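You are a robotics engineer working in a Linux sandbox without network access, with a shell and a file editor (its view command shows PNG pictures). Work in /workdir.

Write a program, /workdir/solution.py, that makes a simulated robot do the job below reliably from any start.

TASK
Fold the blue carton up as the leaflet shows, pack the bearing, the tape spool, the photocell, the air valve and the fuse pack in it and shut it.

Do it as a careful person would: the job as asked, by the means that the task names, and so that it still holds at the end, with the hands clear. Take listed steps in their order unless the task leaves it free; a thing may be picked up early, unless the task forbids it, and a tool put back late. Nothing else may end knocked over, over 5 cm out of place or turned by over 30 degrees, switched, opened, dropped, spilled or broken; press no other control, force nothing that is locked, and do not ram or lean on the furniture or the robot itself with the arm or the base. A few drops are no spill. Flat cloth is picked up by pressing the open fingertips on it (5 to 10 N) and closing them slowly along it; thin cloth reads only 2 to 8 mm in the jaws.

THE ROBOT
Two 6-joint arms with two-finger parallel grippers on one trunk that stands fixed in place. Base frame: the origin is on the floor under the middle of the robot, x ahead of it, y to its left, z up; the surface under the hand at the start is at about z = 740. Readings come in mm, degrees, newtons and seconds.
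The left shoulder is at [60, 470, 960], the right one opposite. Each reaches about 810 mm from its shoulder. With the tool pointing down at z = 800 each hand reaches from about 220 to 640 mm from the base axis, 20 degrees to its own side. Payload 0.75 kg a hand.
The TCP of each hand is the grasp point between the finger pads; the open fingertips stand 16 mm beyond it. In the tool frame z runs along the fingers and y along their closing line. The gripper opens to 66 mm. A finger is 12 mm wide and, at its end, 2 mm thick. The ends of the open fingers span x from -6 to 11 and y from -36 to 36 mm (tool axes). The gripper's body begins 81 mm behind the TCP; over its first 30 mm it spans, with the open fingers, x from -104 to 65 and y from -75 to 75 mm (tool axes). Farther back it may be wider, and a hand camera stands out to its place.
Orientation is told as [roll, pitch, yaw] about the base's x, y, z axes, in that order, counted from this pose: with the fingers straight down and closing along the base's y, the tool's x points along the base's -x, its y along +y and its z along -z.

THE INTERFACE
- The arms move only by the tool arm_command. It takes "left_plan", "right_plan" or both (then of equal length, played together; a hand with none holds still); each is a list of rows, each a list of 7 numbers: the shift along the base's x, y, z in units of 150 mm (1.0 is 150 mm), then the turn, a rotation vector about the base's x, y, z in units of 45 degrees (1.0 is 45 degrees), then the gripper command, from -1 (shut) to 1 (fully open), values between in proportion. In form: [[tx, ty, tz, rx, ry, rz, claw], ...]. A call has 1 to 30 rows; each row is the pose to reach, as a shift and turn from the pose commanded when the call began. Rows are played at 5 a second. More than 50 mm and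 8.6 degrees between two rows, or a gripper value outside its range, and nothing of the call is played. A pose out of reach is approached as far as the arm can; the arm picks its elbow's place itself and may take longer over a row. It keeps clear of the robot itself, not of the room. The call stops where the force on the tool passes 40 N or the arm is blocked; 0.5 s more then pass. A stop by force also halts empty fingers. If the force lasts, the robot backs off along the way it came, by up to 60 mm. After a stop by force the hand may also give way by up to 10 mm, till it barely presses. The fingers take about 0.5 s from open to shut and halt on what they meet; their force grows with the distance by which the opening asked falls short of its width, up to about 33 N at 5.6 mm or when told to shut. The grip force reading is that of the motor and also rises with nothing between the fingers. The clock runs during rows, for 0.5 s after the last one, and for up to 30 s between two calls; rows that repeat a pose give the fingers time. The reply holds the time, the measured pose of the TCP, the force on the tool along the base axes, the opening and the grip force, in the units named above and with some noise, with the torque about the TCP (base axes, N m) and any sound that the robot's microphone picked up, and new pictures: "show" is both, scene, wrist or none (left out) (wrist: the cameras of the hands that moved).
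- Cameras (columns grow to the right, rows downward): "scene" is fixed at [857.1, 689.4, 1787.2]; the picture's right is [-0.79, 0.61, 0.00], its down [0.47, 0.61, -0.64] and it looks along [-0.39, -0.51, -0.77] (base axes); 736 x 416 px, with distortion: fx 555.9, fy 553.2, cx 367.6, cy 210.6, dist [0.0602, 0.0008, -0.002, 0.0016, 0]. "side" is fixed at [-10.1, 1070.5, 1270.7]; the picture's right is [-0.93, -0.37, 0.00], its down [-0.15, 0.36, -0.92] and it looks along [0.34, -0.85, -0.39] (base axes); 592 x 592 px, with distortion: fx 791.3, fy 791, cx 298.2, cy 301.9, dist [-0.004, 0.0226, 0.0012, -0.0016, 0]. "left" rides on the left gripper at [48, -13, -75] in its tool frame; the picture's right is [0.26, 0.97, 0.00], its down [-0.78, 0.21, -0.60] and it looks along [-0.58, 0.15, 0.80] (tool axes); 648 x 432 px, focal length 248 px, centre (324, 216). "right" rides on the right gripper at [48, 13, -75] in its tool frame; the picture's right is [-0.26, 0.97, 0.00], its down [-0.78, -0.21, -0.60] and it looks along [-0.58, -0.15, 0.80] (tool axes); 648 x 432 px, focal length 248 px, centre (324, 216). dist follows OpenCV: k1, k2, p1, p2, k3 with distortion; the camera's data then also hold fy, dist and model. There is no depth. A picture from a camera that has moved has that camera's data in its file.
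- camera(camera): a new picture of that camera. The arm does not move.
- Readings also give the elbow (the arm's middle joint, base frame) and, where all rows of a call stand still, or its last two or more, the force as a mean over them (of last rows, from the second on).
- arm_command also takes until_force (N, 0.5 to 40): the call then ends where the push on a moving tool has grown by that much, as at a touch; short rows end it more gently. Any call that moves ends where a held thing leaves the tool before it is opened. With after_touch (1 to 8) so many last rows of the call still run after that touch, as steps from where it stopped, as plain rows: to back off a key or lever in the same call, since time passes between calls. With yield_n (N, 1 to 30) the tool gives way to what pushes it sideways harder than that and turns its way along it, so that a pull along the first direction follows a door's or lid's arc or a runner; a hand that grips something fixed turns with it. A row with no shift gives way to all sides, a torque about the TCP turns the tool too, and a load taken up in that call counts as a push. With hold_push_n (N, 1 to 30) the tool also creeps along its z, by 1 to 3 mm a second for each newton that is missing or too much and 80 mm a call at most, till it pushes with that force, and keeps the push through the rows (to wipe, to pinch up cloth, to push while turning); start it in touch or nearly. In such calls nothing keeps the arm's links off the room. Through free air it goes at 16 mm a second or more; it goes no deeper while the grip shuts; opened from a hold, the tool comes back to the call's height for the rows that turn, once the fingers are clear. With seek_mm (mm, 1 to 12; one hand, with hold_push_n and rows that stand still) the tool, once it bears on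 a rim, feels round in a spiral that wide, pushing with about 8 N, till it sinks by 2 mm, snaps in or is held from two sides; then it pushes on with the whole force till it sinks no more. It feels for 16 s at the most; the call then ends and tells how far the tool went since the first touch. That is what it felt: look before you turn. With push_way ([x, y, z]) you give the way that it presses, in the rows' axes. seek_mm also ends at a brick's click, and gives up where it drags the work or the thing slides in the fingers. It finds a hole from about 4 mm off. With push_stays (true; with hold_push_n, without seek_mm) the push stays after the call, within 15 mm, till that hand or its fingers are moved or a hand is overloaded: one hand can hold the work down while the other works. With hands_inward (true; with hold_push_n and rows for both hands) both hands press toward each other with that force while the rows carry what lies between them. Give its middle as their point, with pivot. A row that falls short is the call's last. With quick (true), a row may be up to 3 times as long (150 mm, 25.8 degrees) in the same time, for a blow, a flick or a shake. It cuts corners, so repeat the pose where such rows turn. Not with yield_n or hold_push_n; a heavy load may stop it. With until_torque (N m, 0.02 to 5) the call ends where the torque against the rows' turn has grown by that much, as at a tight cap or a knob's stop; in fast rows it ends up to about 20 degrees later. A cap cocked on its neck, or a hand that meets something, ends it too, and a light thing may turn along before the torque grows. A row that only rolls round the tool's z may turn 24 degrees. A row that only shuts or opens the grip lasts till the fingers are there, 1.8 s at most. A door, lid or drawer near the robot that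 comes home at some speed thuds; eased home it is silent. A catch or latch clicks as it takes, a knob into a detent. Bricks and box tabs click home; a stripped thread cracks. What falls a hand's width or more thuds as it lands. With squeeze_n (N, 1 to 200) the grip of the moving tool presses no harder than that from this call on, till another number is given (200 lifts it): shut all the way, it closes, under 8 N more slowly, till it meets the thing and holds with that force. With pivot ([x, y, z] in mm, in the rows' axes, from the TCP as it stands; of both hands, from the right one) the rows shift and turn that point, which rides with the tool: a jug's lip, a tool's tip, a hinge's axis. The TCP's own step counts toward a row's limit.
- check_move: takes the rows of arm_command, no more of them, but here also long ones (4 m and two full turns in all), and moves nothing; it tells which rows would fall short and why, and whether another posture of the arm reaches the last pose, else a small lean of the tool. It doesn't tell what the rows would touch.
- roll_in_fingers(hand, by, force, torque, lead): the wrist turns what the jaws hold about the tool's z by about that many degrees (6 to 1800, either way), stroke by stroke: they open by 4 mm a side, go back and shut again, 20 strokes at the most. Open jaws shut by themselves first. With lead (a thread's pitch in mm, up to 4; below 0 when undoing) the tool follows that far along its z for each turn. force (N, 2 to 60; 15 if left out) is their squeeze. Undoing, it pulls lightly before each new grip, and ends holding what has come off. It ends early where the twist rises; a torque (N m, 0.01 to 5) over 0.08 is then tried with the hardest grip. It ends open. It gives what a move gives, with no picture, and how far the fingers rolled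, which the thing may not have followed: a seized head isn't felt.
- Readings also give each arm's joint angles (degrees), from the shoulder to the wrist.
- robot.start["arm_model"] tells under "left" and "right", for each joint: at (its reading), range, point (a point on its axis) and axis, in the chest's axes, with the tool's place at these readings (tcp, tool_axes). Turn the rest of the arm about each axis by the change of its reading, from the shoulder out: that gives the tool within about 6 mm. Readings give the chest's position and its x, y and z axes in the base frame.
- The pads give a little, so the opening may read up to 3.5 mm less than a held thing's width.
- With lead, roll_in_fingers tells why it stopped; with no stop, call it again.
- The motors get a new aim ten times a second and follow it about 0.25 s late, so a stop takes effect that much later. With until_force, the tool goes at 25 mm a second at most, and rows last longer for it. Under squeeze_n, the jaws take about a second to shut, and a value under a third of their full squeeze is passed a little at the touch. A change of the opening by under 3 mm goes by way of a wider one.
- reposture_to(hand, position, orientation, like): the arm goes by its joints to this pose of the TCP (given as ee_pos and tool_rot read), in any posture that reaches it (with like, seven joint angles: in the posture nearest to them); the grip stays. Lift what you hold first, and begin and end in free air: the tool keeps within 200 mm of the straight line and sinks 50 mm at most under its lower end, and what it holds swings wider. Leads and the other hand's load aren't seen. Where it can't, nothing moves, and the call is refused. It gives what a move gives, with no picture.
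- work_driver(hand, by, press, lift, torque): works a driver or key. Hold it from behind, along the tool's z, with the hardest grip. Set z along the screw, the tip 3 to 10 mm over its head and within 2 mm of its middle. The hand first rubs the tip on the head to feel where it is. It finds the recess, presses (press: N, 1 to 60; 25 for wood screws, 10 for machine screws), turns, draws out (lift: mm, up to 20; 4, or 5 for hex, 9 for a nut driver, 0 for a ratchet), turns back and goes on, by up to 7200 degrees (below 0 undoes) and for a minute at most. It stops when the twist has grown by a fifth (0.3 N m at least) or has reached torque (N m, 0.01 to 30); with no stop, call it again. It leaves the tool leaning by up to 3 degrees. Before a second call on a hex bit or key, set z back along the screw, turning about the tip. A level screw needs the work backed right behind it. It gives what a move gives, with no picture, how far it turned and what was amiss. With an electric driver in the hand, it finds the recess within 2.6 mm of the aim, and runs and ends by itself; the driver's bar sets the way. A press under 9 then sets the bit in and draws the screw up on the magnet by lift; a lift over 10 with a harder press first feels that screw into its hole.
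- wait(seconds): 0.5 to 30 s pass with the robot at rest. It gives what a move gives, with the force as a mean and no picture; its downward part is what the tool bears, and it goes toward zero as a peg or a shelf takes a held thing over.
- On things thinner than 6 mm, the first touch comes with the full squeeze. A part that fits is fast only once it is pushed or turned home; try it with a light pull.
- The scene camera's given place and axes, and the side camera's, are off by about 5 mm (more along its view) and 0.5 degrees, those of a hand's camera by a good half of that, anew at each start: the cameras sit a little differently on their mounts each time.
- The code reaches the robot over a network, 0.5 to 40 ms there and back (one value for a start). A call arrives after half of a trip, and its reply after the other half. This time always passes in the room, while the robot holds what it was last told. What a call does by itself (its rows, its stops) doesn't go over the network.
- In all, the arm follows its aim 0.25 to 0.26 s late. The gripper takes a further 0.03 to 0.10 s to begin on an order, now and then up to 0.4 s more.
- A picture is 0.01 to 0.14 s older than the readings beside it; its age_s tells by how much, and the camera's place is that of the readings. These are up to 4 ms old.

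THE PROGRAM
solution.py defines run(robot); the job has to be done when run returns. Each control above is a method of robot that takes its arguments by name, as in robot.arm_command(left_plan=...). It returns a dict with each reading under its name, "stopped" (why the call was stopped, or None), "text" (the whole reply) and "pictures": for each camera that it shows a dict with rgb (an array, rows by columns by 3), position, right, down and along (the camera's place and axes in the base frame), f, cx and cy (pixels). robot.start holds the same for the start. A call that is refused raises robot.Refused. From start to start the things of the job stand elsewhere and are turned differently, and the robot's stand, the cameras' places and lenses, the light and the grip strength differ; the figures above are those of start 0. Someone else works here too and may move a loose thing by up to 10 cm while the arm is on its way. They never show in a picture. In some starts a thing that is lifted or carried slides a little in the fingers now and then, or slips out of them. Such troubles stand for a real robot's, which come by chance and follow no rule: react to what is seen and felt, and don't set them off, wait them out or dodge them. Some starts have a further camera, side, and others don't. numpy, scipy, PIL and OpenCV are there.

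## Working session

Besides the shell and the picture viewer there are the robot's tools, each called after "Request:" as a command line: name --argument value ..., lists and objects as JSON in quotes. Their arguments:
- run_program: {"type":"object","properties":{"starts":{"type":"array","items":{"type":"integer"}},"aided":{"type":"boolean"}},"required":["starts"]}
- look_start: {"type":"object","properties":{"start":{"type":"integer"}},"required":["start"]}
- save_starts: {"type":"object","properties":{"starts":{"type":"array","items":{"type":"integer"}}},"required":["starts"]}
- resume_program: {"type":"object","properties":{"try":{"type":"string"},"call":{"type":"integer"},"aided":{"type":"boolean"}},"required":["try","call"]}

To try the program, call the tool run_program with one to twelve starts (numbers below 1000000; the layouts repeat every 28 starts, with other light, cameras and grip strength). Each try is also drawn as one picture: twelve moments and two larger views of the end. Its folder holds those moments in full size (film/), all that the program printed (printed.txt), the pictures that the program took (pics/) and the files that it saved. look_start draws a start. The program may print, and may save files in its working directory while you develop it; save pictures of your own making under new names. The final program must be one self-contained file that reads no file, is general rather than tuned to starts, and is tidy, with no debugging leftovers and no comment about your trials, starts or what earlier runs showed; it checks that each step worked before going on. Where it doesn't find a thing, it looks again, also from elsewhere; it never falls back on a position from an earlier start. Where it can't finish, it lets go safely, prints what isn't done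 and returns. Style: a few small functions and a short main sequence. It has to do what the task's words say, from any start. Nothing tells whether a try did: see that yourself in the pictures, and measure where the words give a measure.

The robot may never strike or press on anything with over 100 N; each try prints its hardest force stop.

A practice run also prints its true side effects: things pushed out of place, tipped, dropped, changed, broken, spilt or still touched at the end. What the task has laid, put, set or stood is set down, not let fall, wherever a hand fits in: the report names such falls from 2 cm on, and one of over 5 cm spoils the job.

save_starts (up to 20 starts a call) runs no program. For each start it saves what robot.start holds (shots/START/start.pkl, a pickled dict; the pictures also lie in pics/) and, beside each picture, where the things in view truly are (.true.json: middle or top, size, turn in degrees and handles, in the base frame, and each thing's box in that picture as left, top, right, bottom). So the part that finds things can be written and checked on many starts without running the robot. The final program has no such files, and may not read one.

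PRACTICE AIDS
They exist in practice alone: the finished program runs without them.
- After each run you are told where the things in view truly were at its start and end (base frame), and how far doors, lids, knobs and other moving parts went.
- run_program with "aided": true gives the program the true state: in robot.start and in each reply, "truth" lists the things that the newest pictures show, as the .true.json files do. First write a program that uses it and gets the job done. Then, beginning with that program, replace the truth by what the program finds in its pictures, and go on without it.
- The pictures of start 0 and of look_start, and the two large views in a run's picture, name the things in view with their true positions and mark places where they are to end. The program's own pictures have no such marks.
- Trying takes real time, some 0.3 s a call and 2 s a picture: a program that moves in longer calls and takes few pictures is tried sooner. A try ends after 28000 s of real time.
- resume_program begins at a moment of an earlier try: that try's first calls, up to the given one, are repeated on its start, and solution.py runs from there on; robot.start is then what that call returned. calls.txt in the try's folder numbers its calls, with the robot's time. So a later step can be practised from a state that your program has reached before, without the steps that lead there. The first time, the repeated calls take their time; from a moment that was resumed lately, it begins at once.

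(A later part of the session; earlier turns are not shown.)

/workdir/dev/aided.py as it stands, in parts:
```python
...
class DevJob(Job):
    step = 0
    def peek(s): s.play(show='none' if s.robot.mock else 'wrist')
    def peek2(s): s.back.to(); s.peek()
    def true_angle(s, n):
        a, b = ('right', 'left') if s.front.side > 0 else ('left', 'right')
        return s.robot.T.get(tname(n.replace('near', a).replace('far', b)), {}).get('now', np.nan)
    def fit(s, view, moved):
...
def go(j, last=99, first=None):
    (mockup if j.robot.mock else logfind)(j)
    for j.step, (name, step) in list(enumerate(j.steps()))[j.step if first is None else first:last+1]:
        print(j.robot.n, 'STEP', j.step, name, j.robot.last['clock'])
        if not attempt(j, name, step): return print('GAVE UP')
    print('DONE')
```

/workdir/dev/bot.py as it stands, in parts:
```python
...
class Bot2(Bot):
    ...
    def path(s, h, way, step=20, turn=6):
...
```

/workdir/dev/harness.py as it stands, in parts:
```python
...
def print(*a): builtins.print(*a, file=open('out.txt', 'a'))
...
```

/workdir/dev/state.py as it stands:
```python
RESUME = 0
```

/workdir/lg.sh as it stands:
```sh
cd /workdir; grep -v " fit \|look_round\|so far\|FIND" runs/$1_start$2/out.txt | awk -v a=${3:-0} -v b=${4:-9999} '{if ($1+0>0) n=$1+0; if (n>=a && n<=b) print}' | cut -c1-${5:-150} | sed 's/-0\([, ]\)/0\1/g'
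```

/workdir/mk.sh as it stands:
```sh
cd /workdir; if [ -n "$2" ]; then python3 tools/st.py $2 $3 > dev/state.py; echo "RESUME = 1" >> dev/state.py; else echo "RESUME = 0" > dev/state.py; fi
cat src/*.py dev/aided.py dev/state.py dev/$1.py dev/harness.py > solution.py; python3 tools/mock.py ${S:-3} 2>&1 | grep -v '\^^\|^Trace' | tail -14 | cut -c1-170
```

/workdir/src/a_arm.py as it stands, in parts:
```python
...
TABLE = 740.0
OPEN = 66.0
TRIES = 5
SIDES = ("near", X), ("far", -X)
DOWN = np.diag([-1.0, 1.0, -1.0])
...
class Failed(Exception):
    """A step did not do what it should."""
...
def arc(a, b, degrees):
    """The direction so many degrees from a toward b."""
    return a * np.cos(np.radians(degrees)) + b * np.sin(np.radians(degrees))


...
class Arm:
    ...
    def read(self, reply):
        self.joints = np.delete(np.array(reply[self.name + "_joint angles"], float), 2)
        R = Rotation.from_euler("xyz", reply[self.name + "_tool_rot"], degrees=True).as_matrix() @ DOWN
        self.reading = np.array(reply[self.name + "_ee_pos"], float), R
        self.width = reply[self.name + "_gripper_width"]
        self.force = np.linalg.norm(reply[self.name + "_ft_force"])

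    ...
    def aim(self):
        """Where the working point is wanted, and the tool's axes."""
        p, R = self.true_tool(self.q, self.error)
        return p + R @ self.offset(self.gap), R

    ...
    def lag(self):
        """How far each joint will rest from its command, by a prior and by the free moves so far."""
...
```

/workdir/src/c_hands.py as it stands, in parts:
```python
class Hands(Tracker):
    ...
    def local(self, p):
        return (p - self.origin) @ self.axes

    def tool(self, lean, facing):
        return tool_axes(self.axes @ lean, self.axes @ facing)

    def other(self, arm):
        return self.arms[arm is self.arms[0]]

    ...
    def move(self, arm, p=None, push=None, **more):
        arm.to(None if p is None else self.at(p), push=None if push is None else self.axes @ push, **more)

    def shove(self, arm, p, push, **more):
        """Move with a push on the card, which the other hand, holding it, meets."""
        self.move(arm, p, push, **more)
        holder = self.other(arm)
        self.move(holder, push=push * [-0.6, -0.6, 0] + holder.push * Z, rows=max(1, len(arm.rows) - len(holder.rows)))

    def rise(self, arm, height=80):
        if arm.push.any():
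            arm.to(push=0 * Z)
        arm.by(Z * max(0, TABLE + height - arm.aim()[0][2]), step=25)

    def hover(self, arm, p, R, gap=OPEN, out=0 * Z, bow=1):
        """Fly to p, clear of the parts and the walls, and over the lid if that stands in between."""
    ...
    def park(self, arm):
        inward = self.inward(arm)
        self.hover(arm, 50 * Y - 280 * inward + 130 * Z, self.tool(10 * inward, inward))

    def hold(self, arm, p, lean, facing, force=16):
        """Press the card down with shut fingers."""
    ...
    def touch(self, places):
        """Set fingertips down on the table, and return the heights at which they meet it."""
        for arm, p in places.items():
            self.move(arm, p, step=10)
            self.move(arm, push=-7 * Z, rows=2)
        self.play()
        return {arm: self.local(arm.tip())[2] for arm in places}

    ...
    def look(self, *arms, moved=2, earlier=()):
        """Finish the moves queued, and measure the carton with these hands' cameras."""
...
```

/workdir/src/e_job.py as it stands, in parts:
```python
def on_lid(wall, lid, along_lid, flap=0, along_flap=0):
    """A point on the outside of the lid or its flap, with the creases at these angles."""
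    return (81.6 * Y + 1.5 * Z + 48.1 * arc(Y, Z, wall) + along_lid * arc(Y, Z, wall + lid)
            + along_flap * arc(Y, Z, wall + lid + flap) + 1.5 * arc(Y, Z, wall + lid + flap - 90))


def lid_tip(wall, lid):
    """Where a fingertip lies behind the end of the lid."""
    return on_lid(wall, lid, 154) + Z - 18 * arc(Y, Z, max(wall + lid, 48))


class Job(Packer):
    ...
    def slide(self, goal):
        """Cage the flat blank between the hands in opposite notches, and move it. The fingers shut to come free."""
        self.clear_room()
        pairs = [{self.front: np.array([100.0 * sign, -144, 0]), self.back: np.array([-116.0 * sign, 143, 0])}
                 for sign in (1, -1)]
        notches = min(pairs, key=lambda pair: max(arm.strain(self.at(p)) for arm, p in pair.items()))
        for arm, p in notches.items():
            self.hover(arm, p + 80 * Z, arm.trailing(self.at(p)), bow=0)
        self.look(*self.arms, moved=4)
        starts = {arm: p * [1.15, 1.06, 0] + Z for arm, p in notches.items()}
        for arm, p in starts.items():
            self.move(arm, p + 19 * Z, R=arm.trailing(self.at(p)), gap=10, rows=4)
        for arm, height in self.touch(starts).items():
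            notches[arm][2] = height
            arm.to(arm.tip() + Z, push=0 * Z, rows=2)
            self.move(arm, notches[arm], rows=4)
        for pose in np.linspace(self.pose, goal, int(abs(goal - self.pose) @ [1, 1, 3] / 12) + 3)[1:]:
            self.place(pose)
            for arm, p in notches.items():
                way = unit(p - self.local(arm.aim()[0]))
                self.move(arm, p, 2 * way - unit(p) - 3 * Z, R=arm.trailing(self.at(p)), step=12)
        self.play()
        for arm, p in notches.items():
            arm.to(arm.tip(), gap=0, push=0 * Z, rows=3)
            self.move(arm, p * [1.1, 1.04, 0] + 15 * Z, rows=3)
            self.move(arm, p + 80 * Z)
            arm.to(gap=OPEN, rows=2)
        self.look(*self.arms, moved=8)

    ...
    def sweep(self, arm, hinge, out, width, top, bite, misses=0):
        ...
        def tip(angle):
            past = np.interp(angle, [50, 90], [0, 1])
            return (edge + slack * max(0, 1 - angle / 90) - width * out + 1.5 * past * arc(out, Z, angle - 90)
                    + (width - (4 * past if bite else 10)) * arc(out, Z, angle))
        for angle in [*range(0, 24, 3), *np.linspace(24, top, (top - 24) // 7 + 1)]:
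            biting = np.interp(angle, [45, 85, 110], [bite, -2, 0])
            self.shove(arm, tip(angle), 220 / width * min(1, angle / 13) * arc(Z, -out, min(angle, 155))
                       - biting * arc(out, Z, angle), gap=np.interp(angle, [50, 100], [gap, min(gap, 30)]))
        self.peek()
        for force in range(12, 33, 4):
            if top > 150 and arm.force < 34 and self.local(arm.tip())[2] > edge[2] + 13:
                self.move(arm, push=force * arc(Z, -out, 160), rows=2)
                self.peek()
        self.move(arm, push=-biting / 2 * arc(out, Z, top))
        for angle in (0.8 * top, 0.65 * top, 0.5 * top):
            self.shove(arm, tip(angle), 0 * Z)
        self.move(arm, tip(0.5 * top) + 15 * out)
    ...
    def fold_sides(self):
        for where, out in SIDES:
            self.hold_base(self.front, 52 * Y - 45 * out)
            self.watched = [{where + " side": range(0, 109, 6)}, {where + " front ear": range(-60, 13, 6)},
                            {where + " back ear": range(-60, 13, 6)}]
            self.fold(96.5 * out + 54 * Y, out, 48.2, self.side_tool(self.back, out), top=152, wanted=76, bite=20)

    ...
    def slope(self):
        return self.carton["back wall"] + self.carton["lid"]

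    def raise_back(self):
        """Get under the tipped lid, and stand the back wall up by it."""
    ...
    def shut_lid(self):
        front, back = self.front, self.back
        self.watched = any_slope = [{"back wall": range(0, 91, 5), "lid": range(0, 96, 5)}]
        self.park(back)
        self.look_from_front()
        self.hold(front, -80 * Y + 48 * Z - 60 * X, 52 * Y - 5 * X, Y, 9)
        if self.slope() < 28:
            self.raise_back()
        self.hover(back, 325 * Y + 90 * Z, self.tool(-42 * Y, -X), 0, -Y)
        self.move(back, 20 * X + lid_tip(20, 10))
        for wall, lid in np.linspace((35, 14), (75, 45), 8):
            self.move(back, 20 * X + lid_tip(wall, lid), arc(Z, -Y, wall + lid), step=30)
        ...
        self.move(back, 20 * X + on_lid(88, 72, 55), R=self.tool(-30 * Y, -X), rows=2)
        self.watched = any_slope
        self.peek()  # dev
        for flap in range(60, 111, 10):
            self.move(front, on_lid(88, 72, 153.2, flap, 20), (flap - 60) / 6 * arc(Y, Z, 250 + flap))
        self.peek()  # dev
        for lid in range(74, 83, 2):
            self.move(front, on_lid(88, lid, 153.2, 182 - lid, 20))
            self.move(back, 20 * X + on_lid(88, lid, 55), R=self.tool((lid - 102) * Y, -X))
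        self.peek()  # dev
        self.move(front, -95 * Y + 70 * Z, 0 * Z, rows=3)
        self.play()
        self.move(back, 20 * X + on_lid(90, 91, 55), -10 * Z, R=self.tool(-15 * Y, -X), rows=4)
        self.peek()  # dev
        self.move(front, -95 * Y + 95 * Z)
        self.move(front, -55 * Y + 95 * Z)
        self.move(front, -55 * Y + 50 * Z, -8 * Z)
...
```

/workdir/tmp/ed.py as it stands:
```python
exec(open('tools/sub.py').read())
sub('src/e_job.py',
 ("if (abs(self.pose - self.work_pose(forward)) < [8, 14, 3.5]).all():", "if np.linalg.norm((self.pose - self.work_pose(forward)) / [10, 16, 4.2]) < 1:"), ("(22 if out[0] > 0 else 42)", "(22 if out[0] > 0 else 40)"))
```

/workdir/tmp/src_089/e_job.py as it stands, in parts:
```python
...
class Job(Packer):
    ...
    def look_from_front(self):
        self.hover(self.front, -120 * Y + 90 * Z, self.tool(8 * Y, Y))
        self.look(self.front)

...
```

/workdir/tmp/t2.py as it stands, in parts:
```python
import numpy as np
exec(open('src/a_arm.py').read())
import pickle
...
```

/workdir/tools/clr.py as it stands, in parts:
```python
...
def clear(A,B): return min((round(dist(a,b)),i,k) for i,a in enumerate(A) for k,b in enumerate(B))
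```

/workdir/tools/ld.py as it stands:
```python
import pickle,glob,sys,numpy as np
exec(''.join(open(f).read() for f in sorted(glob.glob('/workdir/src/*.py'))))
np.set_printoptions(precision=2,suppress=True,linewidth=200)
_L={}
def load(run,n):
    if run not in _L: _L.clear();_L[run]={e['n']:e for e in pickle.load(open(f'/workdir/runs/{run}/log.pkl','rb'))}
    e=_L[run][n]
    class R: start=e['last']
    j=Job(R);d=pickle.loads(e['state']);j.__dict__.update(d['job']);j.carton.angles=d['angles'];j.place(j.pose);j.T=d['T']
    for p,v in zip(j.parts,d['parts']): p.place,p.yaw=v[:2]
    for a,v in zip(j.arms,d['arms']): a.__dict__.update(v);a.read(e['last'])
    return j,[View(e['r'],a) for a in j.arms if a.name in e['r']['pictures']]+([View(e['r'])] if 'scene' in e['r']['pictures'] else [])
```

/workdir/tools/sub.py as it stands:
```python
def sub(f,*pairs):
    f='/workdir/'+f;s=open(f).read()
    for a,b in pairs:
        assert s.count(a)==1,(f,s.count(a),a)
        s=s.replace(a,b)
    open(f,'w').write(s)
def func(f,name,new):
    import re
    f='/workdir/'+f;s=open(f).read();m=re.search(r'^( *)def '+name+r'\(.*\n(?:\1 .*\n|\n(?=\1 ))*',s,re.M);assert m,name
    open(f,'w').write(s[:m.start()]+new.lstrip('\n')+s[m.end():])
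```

```bash
cd /workdir && grep -n "Could" runs/097_start160/out.txt runs/097_start159/out.txt | cut -c1-150; sh lg.sh 097 160 205 275 170
```

```text
runs/097_start160/out.txt:320:Could not pack the fuse pack: the fuse pack is not in the fingers
runs/097_start160/out.txt:370:Could not shut the lid: stopped in row 7 (right hand): the force on the tool passed its limit at 40 N (the readings are 
runs/097_start159/out.txt:104:Could not fold the sides up: stopped in row 8 (left hand): the force on the tool passed its limit at 40 N (the readings 
runs/097_start159/out.txt:142:Could not fold the sides up: stopped in row 9 (left hand): the force on the tool passed its limit at 40 N (the readings 
runs/097_start159/out.txt:383:Could not pack the photocell: the photocell is not in the fingers
205 pick r 115,-247,4 e 0,2,0 F -2,0,5 w25/32
206 carry_in r -39,-34,73 e 0,0,-2 F 7,-7,0 w25/32
207 carry_in l 1,329,130 e 1,-1,0 F -4,-2,-1 w66/0
207 FIT l ok (105, 102) pose 403,-69,0 err -1,3,0 wob 0,0,0
208 put r -40,-34,52 e -1,0,0 F -2,2,2 w25/32
209 lower r -37,-34,14 e 0,-1,0 F -2,1,2 w25/32
210 carry_in r -37,-33,82 e 1,1,1 F -5,5,-3 w66/0
211 pack l 0,329,130 e 0,-1,0 F -7,-3,-1 w66/0
212 look_from_front r 0,-120,90 e 0,0,0 F -6,4,-3 w66/0 [404, -74, 741, -1, 0]
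212 FIT r ok (268, 238) pose 403,-72,0 err -1,2,1 wob 0,0,0
212 STEP 14 pack the fuse pack 625.2
213 pack l 1,329,129 e 1,-1,-1 F 6,3,0 w66/0
214 look_from_front r 0,-119,91 e 0,1,1 F -8,5,-2 w66/0
214 FIT r ok (259, 232) pose 403,-72,0 err -1,2,1 wob 0,0,0
215 spot r 4,-332,72 e 0,0,2 F 0,-1,1 w66/0 l 0,329,130 e 0,-1,0 F 5,2,0 w66/0
216 lower r 0,-338,12 e -1,0,1 F -2,0,3 w58/0
217 pick r 1,-338,3 e -1,0,0 F -3,1,2 w0/24
Could not pack the fuse pack: the fuse pack is not in the fingers
218 let_go l 0,340,198 e 0,-1,-1 F -1,-2,-4 w66/0
219 let_go r 0,-337,197 e -1,0,0 F 1,0,-4 w10/0
228 pack l 0,330,130 e 0,0,0 F -2,0,3 w66/0
229 look_from_front r 0,-119,91 e 0,1,1 F -2,0,2 w66/0
229 FIT r ok (248, 221) pose 404,-71,0 err 0,3,1 wob 0,0,0
230 spot r -62,-264,70 e 0,0,0 F -1,0,3 w66/0 l 0,330,129 e 0,0,-1 F 1,1,2 w66/0
231 lower r -63,-264,12 e -1,-1,1 F -2,0,3 w58/0
232 pick r -63,-264,5 e 0,-1,1 F -2,0,6 w39/32
233 carry_in r 40,-32,74 e 0,0,-1 F 3,-5,2 w39/32
234 carry_in l 0,330,128 e 0,0,-2 F 2,0,1 w66/0
234 FIT l ok (98, 95) pose 403,-70,0 err -1,4,1 wob 0,0,0
235 put r 40,-31,53 e 0,1,1 F -2,0,2 w39/32
236 lower r 41,-32,14 e 1,0,1 F -1,1,2 w39/32
237 carry_in r 40,-32,82 e 0,1,0 F 0,0,-4 w66/0
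238 pack l -1,329,130 e -1,-1,0 F -7,-5,-4 w66/0
239 look_from_front r 0,-119,90 e 0,1,0 F -3,4,-3 w66/0 [403, -78, 741, 0, 0]
239 FIT r ok (261, 226) pose 403,-75,0 err 0,3,0 wob 0,0,0
239 STEP 15 shut the lid 696.5
240 look_from_front r 0,-119,89 e 0,1,-1 F -7,6,-3 w66/0 l -1,330,130 e -1,0,0 F -7,-3,-2 w66/0
240 FIT r ok (256, 227) pose 402,-76,0 err -1,2,0 wob 0,0,0 bw 34/30 l 12/18
241 hold r -59,-80,94 e 1,0,1 F 0,0,2 w0/24
242 hold r -62,-78,53 e -2,2,1 F 4,-1,11 w0/24
243 shut_lid l 21,51,174 e  F 6,6,0 w0/25
244 shut_lid l 23,34,77 e 3,-3,0 F 0,-2,4 w0/25
245 shut_lid l 22,39,70 e 2,3,-4 F 5,7,4 w66/0 [404, -85, 741, 1, 0] bw=91 l=63
246 shut_lid r -1,-101,96 e -1,-1,0 F -2,-1,2 w0/23 l 20,31,70 e 0,-2,0 F 4,5,3 w66/1 [406, -92, 741, 2, 0] l=65 rbe=90
247 shut_lid r 2,-61,81 e 2,1,-1 F 6,-13,4 w0/24 lf=136 bw=89 l=67
248 shut_lid r 1,-66,57 e 1,3,1 F -1,-7,2 w0/24 l 19,31,63 e -1,2,2 F 9,14,8 w65/0 [407, -92, 741, 2, 0] lf=127 bw=87 l=78
249 shut_lid r 0,-95,70 e 0,0,0 F -7,5,-4 w0/24
250 shut_lid l 17,24,62 e -3,-2,12 F 8,11,20 w66/0 [408, -95, 741, 2, 0] lf=94 bw=91 l=75
251 shut_lid r -3,-41,82 e -3,14,32 F -1,1,1 w0/24
251    !! stopped in row 7 (right hand): the force on the tool passed its limit at 40 N (the readings are from after the stop); the commanded pose is now the measured one
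Could not shut the lid: stopped in row 7 (right hand): the force on the tool passed its limit at 40 N (the readings are from after the stop); the commanded pose is now th
252 let_go l 7,36,164 e -10,-9,33 F -7,-9,-2 w66/0
253 let_go r -1,-96,126 e 1,-2,-2 F -7,3,-5 w9/0
262 look_from_front r -1,-119,90 e -1,1,0 F 0,0,2 w66/0 l 0,330,131 e 0,0,1 F 0,-1,4 w66/0 lbe=89
262 FIT r ok (213, 192) pose 407,-94,2 err -1,2,0 wob 0,0,0 bw 43/89 l 53/43
263 hold r -60,-81,92 e 0,-1,-1 F 0,0,2 w0/24
264 hold r -60,-81,52 e 0,-1,0 F 7,-3,12 w0/25
265 shut_lid l 24,52,175 e  F 6,6,0 w0/23
266 shut_lid l 21,31,92 e 1,-6,14 F -2,-3,4 w0/23
267 shut_lid l 23,38,71 e 3,1,-3 F 5,9,4 w66/0 [409, -96, 741, 2, 0] lbe=90 lf=74 l=67
268 shut_lid r 0,-101,96 e 0,0,1 F -1,0,3 w0/24 l 21,31,69 e 1,-2,0 F 3,5,3 w66/0 [410, -101, 741, 2, 0] lf=56 l=70
269 shut_lid r 1,-60,83 e 1,2,1 F 5,-9,4 w0/24 lf=131 bw=85 l=76
270 shut_lid r 1,-65,58 e 1,4,2 F -3,-6,3 w0/25 l 20,29,61 e 0,0,0 F 6,12,5 w66/0 [410, -100, 741, 2, 0] lf=123 l=84
271 shut_lid r -1,-96,70 e -1,-1,0 F -7,1,-4 w0/25
272 shut_lid l 21,26,49 e 1,0,-1 F 7,11,15 w66/0 bw=90 l=92 lf=88
273 shut_lid r 5,-56,48 e 5,-1,-2 F 6,-6,12 w0/24
274 shut_lid l 20,25,119 e 0,-2,-1 F 0,-2,-4 w66/0
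275 shut_lid r 0,-230,130 e 0,0,0 F 7,-1,0 w66/0 l 0,329,132 e 0,-1,2 F -5,-4,0 w66/0 lf=85 l=95 ls=92 rs=92
275 FIT r ok (422, 386) pose 409,-100,2 err -1,0,0 wob 0,0,0 bw 86/88 l 93/95
DONE
clock 805.1
```

```bash
cd /workdir && cat > tools/shut.py <<'E'
exec(open('/workdir/tools/ld.py').read())
import os
for d in sorted(sum((glob.glob(f'/workdir/runs/{r}*') for r in sys.argv[1:]),[])):
    run=os.path.basename(d)
    try: L={e['n']:e for e in pickle.load(open(f'/workdir/runs/{run}/log.pkl','rb'))}
    except: continue
    _L.clear(); _L[run]=L; o=[]; c0=None
    for n in sorted(L):
        if L[n]['tag']=='shut_lid' and L[n]['r']['pictures']:
            j,_=load(run,n); T=j.T
            if c0 is None: c0=np.array(load(run,n-3)[0].T['blue carton']['centre'])
            o.append(f"{((np.array(T['blue carton']['centre'])-c0)@j.axes)[1]:.0f}:"+','.join(f"{T['blue carton '+k]['now']:.0f}" for k in ('back wall','lid','lid flap')))
    if o: print(run[:3],run[9:],*o)
E
python3 tools/shut.py 092 095 096 097
```

```text
092 113 -1:90,67,65 -7:90,69,50 -7:89,71,132 -7:88,81,123 -7:90,92,88 -7:88,95,85
092 114 -3:90,65,62 -8:90,68,49 -8:88,71,132 -8:86,84,122 -7:90,92,88 -7:88,95,85
092 117 -1:90,66,65 -5:90,69,51 -5:89,71,132 -5:86,83,123 -5:90,92,88 -5:88,95,85
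092 124 -3:90,66,66 -8:90,69,52 -8:85,76,131 -6:86,84,122 -7:90,92,88 -7:88,95,85
092 137 -2:91,65,63 -7:90,69,49 -7:88,72,132 -7:87,83,122 -7:90,92,88 -7:88,95,85
095 140 -1:90,68,59 -5:90,71,46 -5:86,77,110 -3:87,85,115 -3:90,92,88 -3:88,95,85
095 143 -4:90,64,62 -9:90,67,53 -9:88,70,134 -9:86,81,125 -9:90,92,88 -9:88,95,85
095 144 0:90,63,60 -2:90,68,54 -2:90,68,121 -2:90,77,120 -3:90,92,88 -3:90,94,86
095 153 0:90,67,63 -5:90,69,49 -5:89,71,129 -5:88,81,123 -5:90,92,88 -5:88,92,87
096 138 -1:90,66,63 -6:90,68,49 -6:89,71,132 -6:88,81,123 -6:90,92,88 -6:89,94,86
096 146 0:90,65,63 -3:90,69,50 -3:90,70,126 -3:90,79,122 -3:90,92,88 -4:88,93,87
096 148 -1:90,65,66 -6:90,70,50 -6:89,72,131 -6:87,84,122 -6:90,92,88 -6:88,95,85
096 151 -2:90,64,59 -6:90,67,48 -6:89,69,134 -6:89,79,125 -6:90,92,88 -6:88,95,85
096 154 0:90,69,65 -4:90,71,50 -4:86,77,120 -3:87,84,122 -3:90,92,88 -3:88,95,85
096 155 -1:90,66,61 -6:90,68,48 -6:90,69,133 -6:88,80,124 -6:90,92,88 -7:88,95,85
097 156 -2:90,67,63 -6:90,70,49 -6:87,74,125 -5:86,84,122 -5:90,92,88 -5:88,95,85
097 157 -2:90,66,65 -8:90,68,50 -8:88,72,132 -8:87,82,123 -8:90,92,88 -7:88,92,87
097 158 -1:90,67,61 -4:90,70,48 -4:86,76,118 -4:86,84,120 -4:90,92,88 -4:88,95,85
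097 159 -4:90,66,64 -9:90,67,50 -9:89,70,134 -9:88,80,124 -9:90,92,88 -10:89,94,86
097 160 -7:91,63,64 -14:90,65,63 -14:89,67,136 -14:87,78,127 -17:91,75,94 -18:90,67,74 -23:90,70,56 -23:85,76,131 -22:86,84,123 -22:90,92,88 -22:88,95,85
```

```bash
cd /workdir && python3 - <<'E'
exec(open('tools/sub.py').read())
sub('src/e_job.py',
('self.move(back, 20 * X + on_lid(88, lid, 55), R=','self.move(back, 20 * X + on_lid(88, lid, 55), (72 - lid) * Z, R='),
('''        self.watched = any_slope
''',''),
('self.watched = any_slope = ','self.watched = '))
E
cat > dev/s15.py <<'E'
TRIES = 2
def main(j): go(j, 15, 15)
E
S=20 sh mk.sh s15 097_start160 239
```

```text
ok 253 calls 36 s
```

Request:
resume_program --try "097_start160" --call 239 --aided true

```text
start 160: the program ran to its end; ended at 734 s after 14 calls; force stops 0; side effects: none; picture: runs/102_start160/film.png
truly, at the start (base frame, mm): blue carton middle [381.0, -75.0, 741.0], turned 8.0 degrees; bearing middle [306.0, 415.0, 749.0], turned -148.0 degrees; blue carton inside top [381.0, -73.0, 743.0], turned 8.0 degrees; tape spool middle [399.0, 375.0, 749.0], turned -29.0 degrees; photocell middle [541.0, 328.0, 749.0], turned -20.0 degrees; air valve middle [288.0, -320.0, 750.0], turned 106.0 degrees; fuse pack middle [400.0, -410.0, 749.0], turned -151.0 degrees; blue carton lid flap middle [338.0, 224.0, 741.0], turned to 0.0 degrees (shut 90.0, open 0.0); blue carton left side middle [262.0, -92.0, 741.0], turned to 0.0 degrees (shut 90.0, open 0.0); blue carton back wall middle [366.0, 30.0, 741.0], turned to -0.0 degrees (shut 90.0, open 0.0); blue carton right lid wing middle [461.0, 148.0, 741.0], turned to 0.0 degrees (shut 90.0, open 0.0); blue carton front wall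 middle [396.0, -180.0, 741.0], turned to -0.0 degrees (shut 90.0, open 0.0); blue carton left back ear middle [247.0, 12.0, 741.0], turned to 0.0 degrees (shut 90.0, open 0.0); blue carton lid middle [352.0, 129.0, 741.0], turned to 0.0 degrees (shut 90.0, open 0.0); blue carton left front ear middle [277.0, -199.0, 741.0], turned to -0.0 degrees (shut 90.0, open 0.0); blue carton wall top middle [400.0, -207.0, 741.0], turned to -0.0 degrees (shut 90.0, open 0.0)
truly, at the end (base frame, mm): blue carton middle [407.0, -91.0, 741.0], turned 0.0 degrees; bearing middle [410.0, -62.0, 752.0], turned 44.0 degrees; blue carton inside top [407.0, -89.0, 743.0], turned 0.0 degrees; tape spool middle [464.0, -65.0, 752.0], turned 140.0 degrees; photocell middle [354.0, -48.0, 752.0], turned 90.0 degrees; air valve middle [444.0, -123.0, 753.0], turned -179.0 degrees; fuse pack middle [365.0, -120.0, 752.0], turned 0.0 degrees; blue carton wall top middle [407.0, -170.0, 789.0], turned to 94.3 degrees (shut 90.0, open 0.0); blue carton front wall middle [407.0, -173.0, 766.0], turned to 89.4 degrees (shut 90.0, open 0.0); blue carton inner wall middle [407.0, -166.0, 765.0], turned to 84.9 degrees (shut 90.0, open 0.0); blue carton lid flap middle [407.0, -161.0, 764.0], turned to 85.0 degrees (shut 90.0, open 0.0); blue carton left front ear middle [340.0, -170.0, 766.0], turned to 89.6 degrees (shut 90.0, open 0.0); blue carton right front ear middle [475.0, -169.0, 766.0], turned to 89.6 degrees (shut 90.0, open 0.0); blue carton lid middle [407.0, -84.0, 786.0], turned to 94.7 degrees (shut 90.0, open 0.0); blue carton left side middle [310.0, -92.0, 766.0], turned to 89.7 degrees (shut 90.0, open 0.0); blue carton left lid wing middle [315.0, -87.0, 768.0], turned to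 89.3 degrees (shut 90.0, open 0.0)
truly, parts that move: blue carton lid flap turns from 90 (shut) to 0 (open) degrees: 0 at the start, 0 to 135.2 on the way, 85 at the end; blue carton left side turns from 90 (shut) to 0 (open) degrees: 0 at the start, 0 to 160.9 on the way, 89.7 at the end; blue carton back wall turns from 90 (shut) to 0 (open) degrees: -0 at the start, -2.3 to 90.6 on the way, 88.2 at the end; blue carton right lid wing turns from 90 (shut) to 0 (open) degrees: 0 at the start, 0 to 172 on the way, 90.1 at the end; blue carton front wall turns from 90 (shut) to 0 (open) degrees: -0 at the start, -0.1 to 90.4 on the way, 89.4 at the end; blue carton left back ear turns from 90 (shut) to 0 (open) degrees: 0 at the start, -75.3 to 172 on the way, 90.3 at the end; blue carton lid turns from 90 (shut) to 0 (open) degrees: 0 at the start, -0.3 to 94.7 on the way, 94.7 at the end; blue carton left front ear turns from 90 (shut) to 0 (open) degrees: -0 at the start, -78.4 to 169.4 on the way, 89.6 at the end
```

```bash
cd /workdir && sh lg.sh 102 160 0 999 170
```

```text
239 STEP 15 shut the lid 696.5
240 look_from_front r 0,-120,91 e 0,0,1 F -5,4,-2 w66/0 l -1,330,130 e -1,0,0 F -5,-3,-2 w66/0 [403, -78, 741, 0, 0]
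240 FIT r ok (264, 229) pose 403,-74,0 err 0,4,0 wob 0,0,0 bw 34/30 l 13/18
241 hold r -61,-80,94 e -1,0,1 F -2,1,4 w0/24
242 hold r -62,-79,53 e -2,1,1 F 1,-1,10 w0/24
243 shut_lid l 21,53,175 e  F 6,7,1 w0/25
244 shut_lid l 23,34,78 e 3,-3,0 F -1,-1,4 w0/25
245 shut_lid l 22,39,70 e 2,2,-4 F 6,8,5 w66/0 [405, -86, 741, 0, 0] bw=91 l=62
246 shut_lid r 0,-101,95 e 0,-1,-1 F 1,-1,3 w0/24 l 20,31,69 e 0,-2,-1 F 4,5,3 w66/0 [406, -92, 741, 1, 0] l=65 rbe=90
247 shut_lid r 2,-62,81 e 2,0,-1 F 6,-13,3 w0/24 [406, -91, 741, 1, 0] lf=135 bw=88 l=68
248 shut_lid r 1,-69,55 e 1,0,-2 F 0,-7,2 w0/24 l 19,31,61 e -1,2,1 F 8,13,17 w66/0 [407, -91, 741, 1, 0] lf=125 bw=86 lbe=89 l=81
249 shut_lid r 0,-94,69 e 0,1,-1 F -7,3,-5 w0/24
250 shut_lid l 20,29,50 e 0,2,0 F 7,12,15 w66/0 [406, -91, 741, 0, 0] bw=91 lf=88 l=92
251 shut_lid r 5,-56,48 e 5,-1,-2 F 8,-6,16 w0/24
252 shut_lid l 21,25,119 e 1,-1,-1 F -1,-2,-5 w66/0
253 shut_lid r 0,-229,130 e 0,1,0 F 2,-1,1 w66/0 l -1,329,131 e -1,-1,1 F -4,-2,0 w66/0 [407, -91, 741, 0, 0] lf=85 l=95
253 FIT r ok (399, 364) pose 406,-90,0 err -1,1,0 wob 0,0,0 bw 87/88 l 91/95
DONE
clock 734.3
```

```bash
cd /workdir && cp -r src src_bak_1245 && python3 - <<'E'
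exec(open('tools/sub.py').read())
func('src/e_job.py','sweep','''
    def engage(self, arm, edge, out, bite, misses):
        """Set a fingertip to bite on a cut edge or, with no bite, to get under it. Returns its place and its lag."""
        self.move(self.other(arm), push=-max(16, bite + 4) * Z)
        self.move(arm, edge + 6 * out + 20 * Z, gap=min(OPEN, 11 / abs(arm.aim()[1][2, 1])))
        height = self.touch({arm: edge + 6 * out})[arm]
        if height < -0.5 and misses % 2:  # beyond the table's rim, which may keep the fingertip off the card
            height = 3.5
        edge = np.array([*edge[:2], height])
        if not bite:
            self.move(arm, edge + 6 * out + 2.5 * Z, 0 * Z, rows=2)
            return edge + 2.5 * Z, 0 * Z
        self.shove(arm, edge, -3 * Z - bite * out, rows=5)
        self.shove(arm, edge, -1.5 * Z - bite * out, rows=2)
        self.play()
        return edge, self.local(arm.tip()) - edge

    def sweep(self, arm, hinge, out, width, top, bite, misses=0):
        """Turn a panel up to the top angle with one fingertip, and let it back gently. After misses, bite harder."""
        bite = min(bite + 2.5 * misses, 23)
        (edge, slack), gap = self.engage(arm, hinge + width * out + Z, out, bite, misses), arm.gap

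        def tip(angle):
            past = np.interp(angle, [50, 90], [0, 1])
            return (edge + slack * max(0, 1 - angle / 90) - width * out + 1.5 * past * arc(out, Z, angle - 90)
                    + (width - (4 * past if bite else 10)) * arc(out, Z, angle))
        for angle in [*range(0, 24, 3), *np.linspace(24, top, (top - 24) // 7 + 1)]:
            biting = np.interp(angle, [45, 85, 110], [bite, -2, 0])
            self.shove(arm, tip(angle), 220 / width * min(1, angle / 13) * arc(Z, -out, min(angle, 155))
                       - biting * arc(out, Z, angle), gap=np.interp(angle, [50, 100], [gap, min(gap, 30)]))
        self.play()
        if top > 150:
            self.crease(arm, arc(Z, -out, 160), edge[2] + 13)
        self.move(arm, push=-biting / 2 * arc(out, Z, top))
        for angle in (0.8 * top, 0.65 * top, 0.5 * top):
            self.shove(arm, tip(angle), 0 * Z)
        self.move(arm, tip(0.5 * top) + 15 * out)

    def crease(self, arm, way, height):
        """Press a panel that is bent over harder and harder, until it is down at this height."""
        for force in range(12, 33, 4):
            if arm.force < 34 and self.local(arm.tip())[2] > height:
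                self.move(arm, push=force * way, rows=2)
                self.play()
''')
func('src/e_job.py','shut_lid','''
    def swing_lid(self):
        """Lift the lid over the tray. The hand ends astride the crease, one finger behind the wall and one on the lid."""
        arm = self.back
        self.hover(arm, 325 * Y + 90 * Z, self.tool(-42 * Y, -X), 0, -Y)
        self.move(arm, 20 * X + lid_tip(20, 10))
        for wall, lid in np.linspace((35, 14), (75, 45), 8):
            self.move(arm, 20 * X + lid_tip(wall, lid), arc(Z, -Y, wall + lid), step=30)
        for wall, lid, r in np.linspace((80, 52, 130), (87, 64, 55), 6):
            self.move(arm, 20 * X + on_lid(wall, lid, r), 150 / r * arc(Z, -Y, wall + lid), step=30)
        self.play()
        self.move(arm, 20 * X + on_lid(88, 66, 42), R=self.tool(-17 * Y, -X))
        self.move(arm, gap=OPEN, rows=5)
        self.move(arm, R=self.tool(-34 * Y, -X), rows=2)
        self.move(arm, 20 * X + on_lid(88, 66, 53))
        self.play()

    def tuck_flap(self):
        """One hand bends the flap in, while the other lowers the lid until the flap is caught behind the front wall."""
        front, back = self.front, self.back
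        self.move(front, push=0 * Z)
        self.move(front, -110 * Y + 85 * Z - 60 * X)
        self.carton["back wall"], self.carton["lid"] = 88, 72
        self.hover(front, on_lid(88, 70, LID, 60, 20) - 25 * Y, self.tool(45 * Y, -X), 0)
        self.move(back, 20 * X + on_lid(88, 72, 55), R=self.tool(-30 * Y, -X), rows=2)
        self.play()
        for flap in range(60, 111, 10):
            self.move(front, on_lid(88, 72, LID, flap, 20), (flap - 60) / 6 * arc(Y, Z, 250 + flap))
        self.play()
        for lid in range(74, 83, 2):
            self.move(front, on_lid(88, lid, LID, 182 - lid, 20))
            self.move(back, 20 * X + on_lid(88, lid, 55), (72 - lid) * Z, R=self.tool((lid - 102) * Y, -X))
        self.play()
        self.move(front, -95 * Y + 70 * Z, 0 * Z, rows=3)
        self.play()

    def press_lid(self):
        front, back = self.front, self.back
        self.move(back, 20 * X + on_lid(90, 91, 55), -10 * Z, R=self.tool(-15 * Y, -X), rows=4)
        self.play()
        if self.local(back.tip())[2] > 58:
            raise Failed("the flap has not gone in")
        self.move(front, -95 * Y + 95 * Z)
        self.move(front, -55 * Y + 95 * Z)
        self.move(front, -55 * Y + 50 * Z, -8 * Z)
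        self.play()
        self.rise(back, 120)
        self.play()
        self.carton["lid"], self.carton["flap"] = 93, 87

    def shut_lid(self):
        self.watched = [{"back wall": range(0, 91, 5), "lid": range(0, 96, 5)}]
        self.park(self.back)
        self.look_from_front()
        self.hold(self.front, -80 * Y + 48 * Z - 60 * X, 52 * Y - 5 * X, Y, 9)
        if self.slope() < 28:
            self.raise_back()
        self.swing_lid()
        self.tuck_flap()
        self.press_lid()
        self.park(self.back)
        self.park(self.front)
        self.look(self.front, moved=6)
        if self.slope() < 176:
            raise Failed("the lid has sprung open")
''')
s=open('src/e_job.py').read().replace('self.peek()','self.play()')
open('src/e_job.py','w').write(s)
sub('src/a_arm.py',('OPEN = 66.0\n','OPEN = 66.0\nLID = 153.2\n'))
sub('dev/aided.py',('''    def peek(s): s.play(show='none' if s.robot.mock else 'wrist')
''','''    def peek(s): s.play(show='none' if s.robot.mock else 'wrist')
    def play(s, free=False, show='none', **o):
        if not s.robot.mock and sys._getframe(1).f_code.co_name in ('sweep', 'latch_wall', 'tuck_flap'): show = 'wrist'
        return super().play(free, show, **o)
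'''))
E
grep -h "shut_lid . [0-9]*,2[0-9],[456][0-9] " runs/09[2-7]*/out.txt | awk '{print $4}' | tr '\n' ' '; sh mk.sh all
```

```text
20,27,51 19,27,50 20,27,50 19,28,51 20,26,50 19,28,50 20,27,49 24,28,57 20,26,50 20,29,61 21,26,51 20,27,50 17,28,49 21,27,50 21,26,50 19,29,49 22,27,51 19,28,49 19,29,62 20,26,50 20,27,50 19,26,50 20,27,50 20,26,50 19,27,50 17,24,62 21,26,49 ok 221 calls 577 s
  fold_wings.fold.sweep.engage.touch right limit (16, [40, 23, 136, 110, 21, -158])
  fold_wings.fold.sweep.engage right limit (17, [40, 23, 135, 109, 21, -157])
  fold_wings.fold.sweep right limit (18, [40, 23, 135, 108, 21, -156])
  pack.carry_in.put.lower right limit (18, [59, 63, 42, -23, 62, -111])
  pack.carry_in right limit (16, [59, 64, 42, -23, 62, -111])
```

```bash
cd /workdir && grep "shut_lid . [0-9]*,2[0-9],\(57\|6[0-9]\) " runs/09[2-7]*/out.txt | cut -c1-170
```

```text
runs/093_start153/out.txt:274 shut_lid r 24,28,57 e 4,-1,-4 F 7,10,1 w66/0 l 10,-53,60 e 10,16,4 F -1,-0,3 w0/17
runs/095_start140/out.txt:220 shut_lid r 20,29,61 e -0,-0,1 F 8,10,5 w66/0 l 1,-66,57 e 1,3,1 F -2,-5,3 w0/17 [413, 74, 741, 178, 0] lf=115 l=85
runs/096_start154/out.txt:214 shut_lid r 19,29,62 e -1,-0,1 F 7,10,5 w66/0 l 2,-63,59 e 2,6,3 F -2,-5,2 w0/23 [407, 74, 741, -178, 0] lf=122 l=84
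runs/097_start160/out.txt:250 shut_lid l 17,24,62 e -3,-2,12 F 8,11,20 w66/0 [408, -95, 741, 2, 0] lf=94 bw=91 l=75
```

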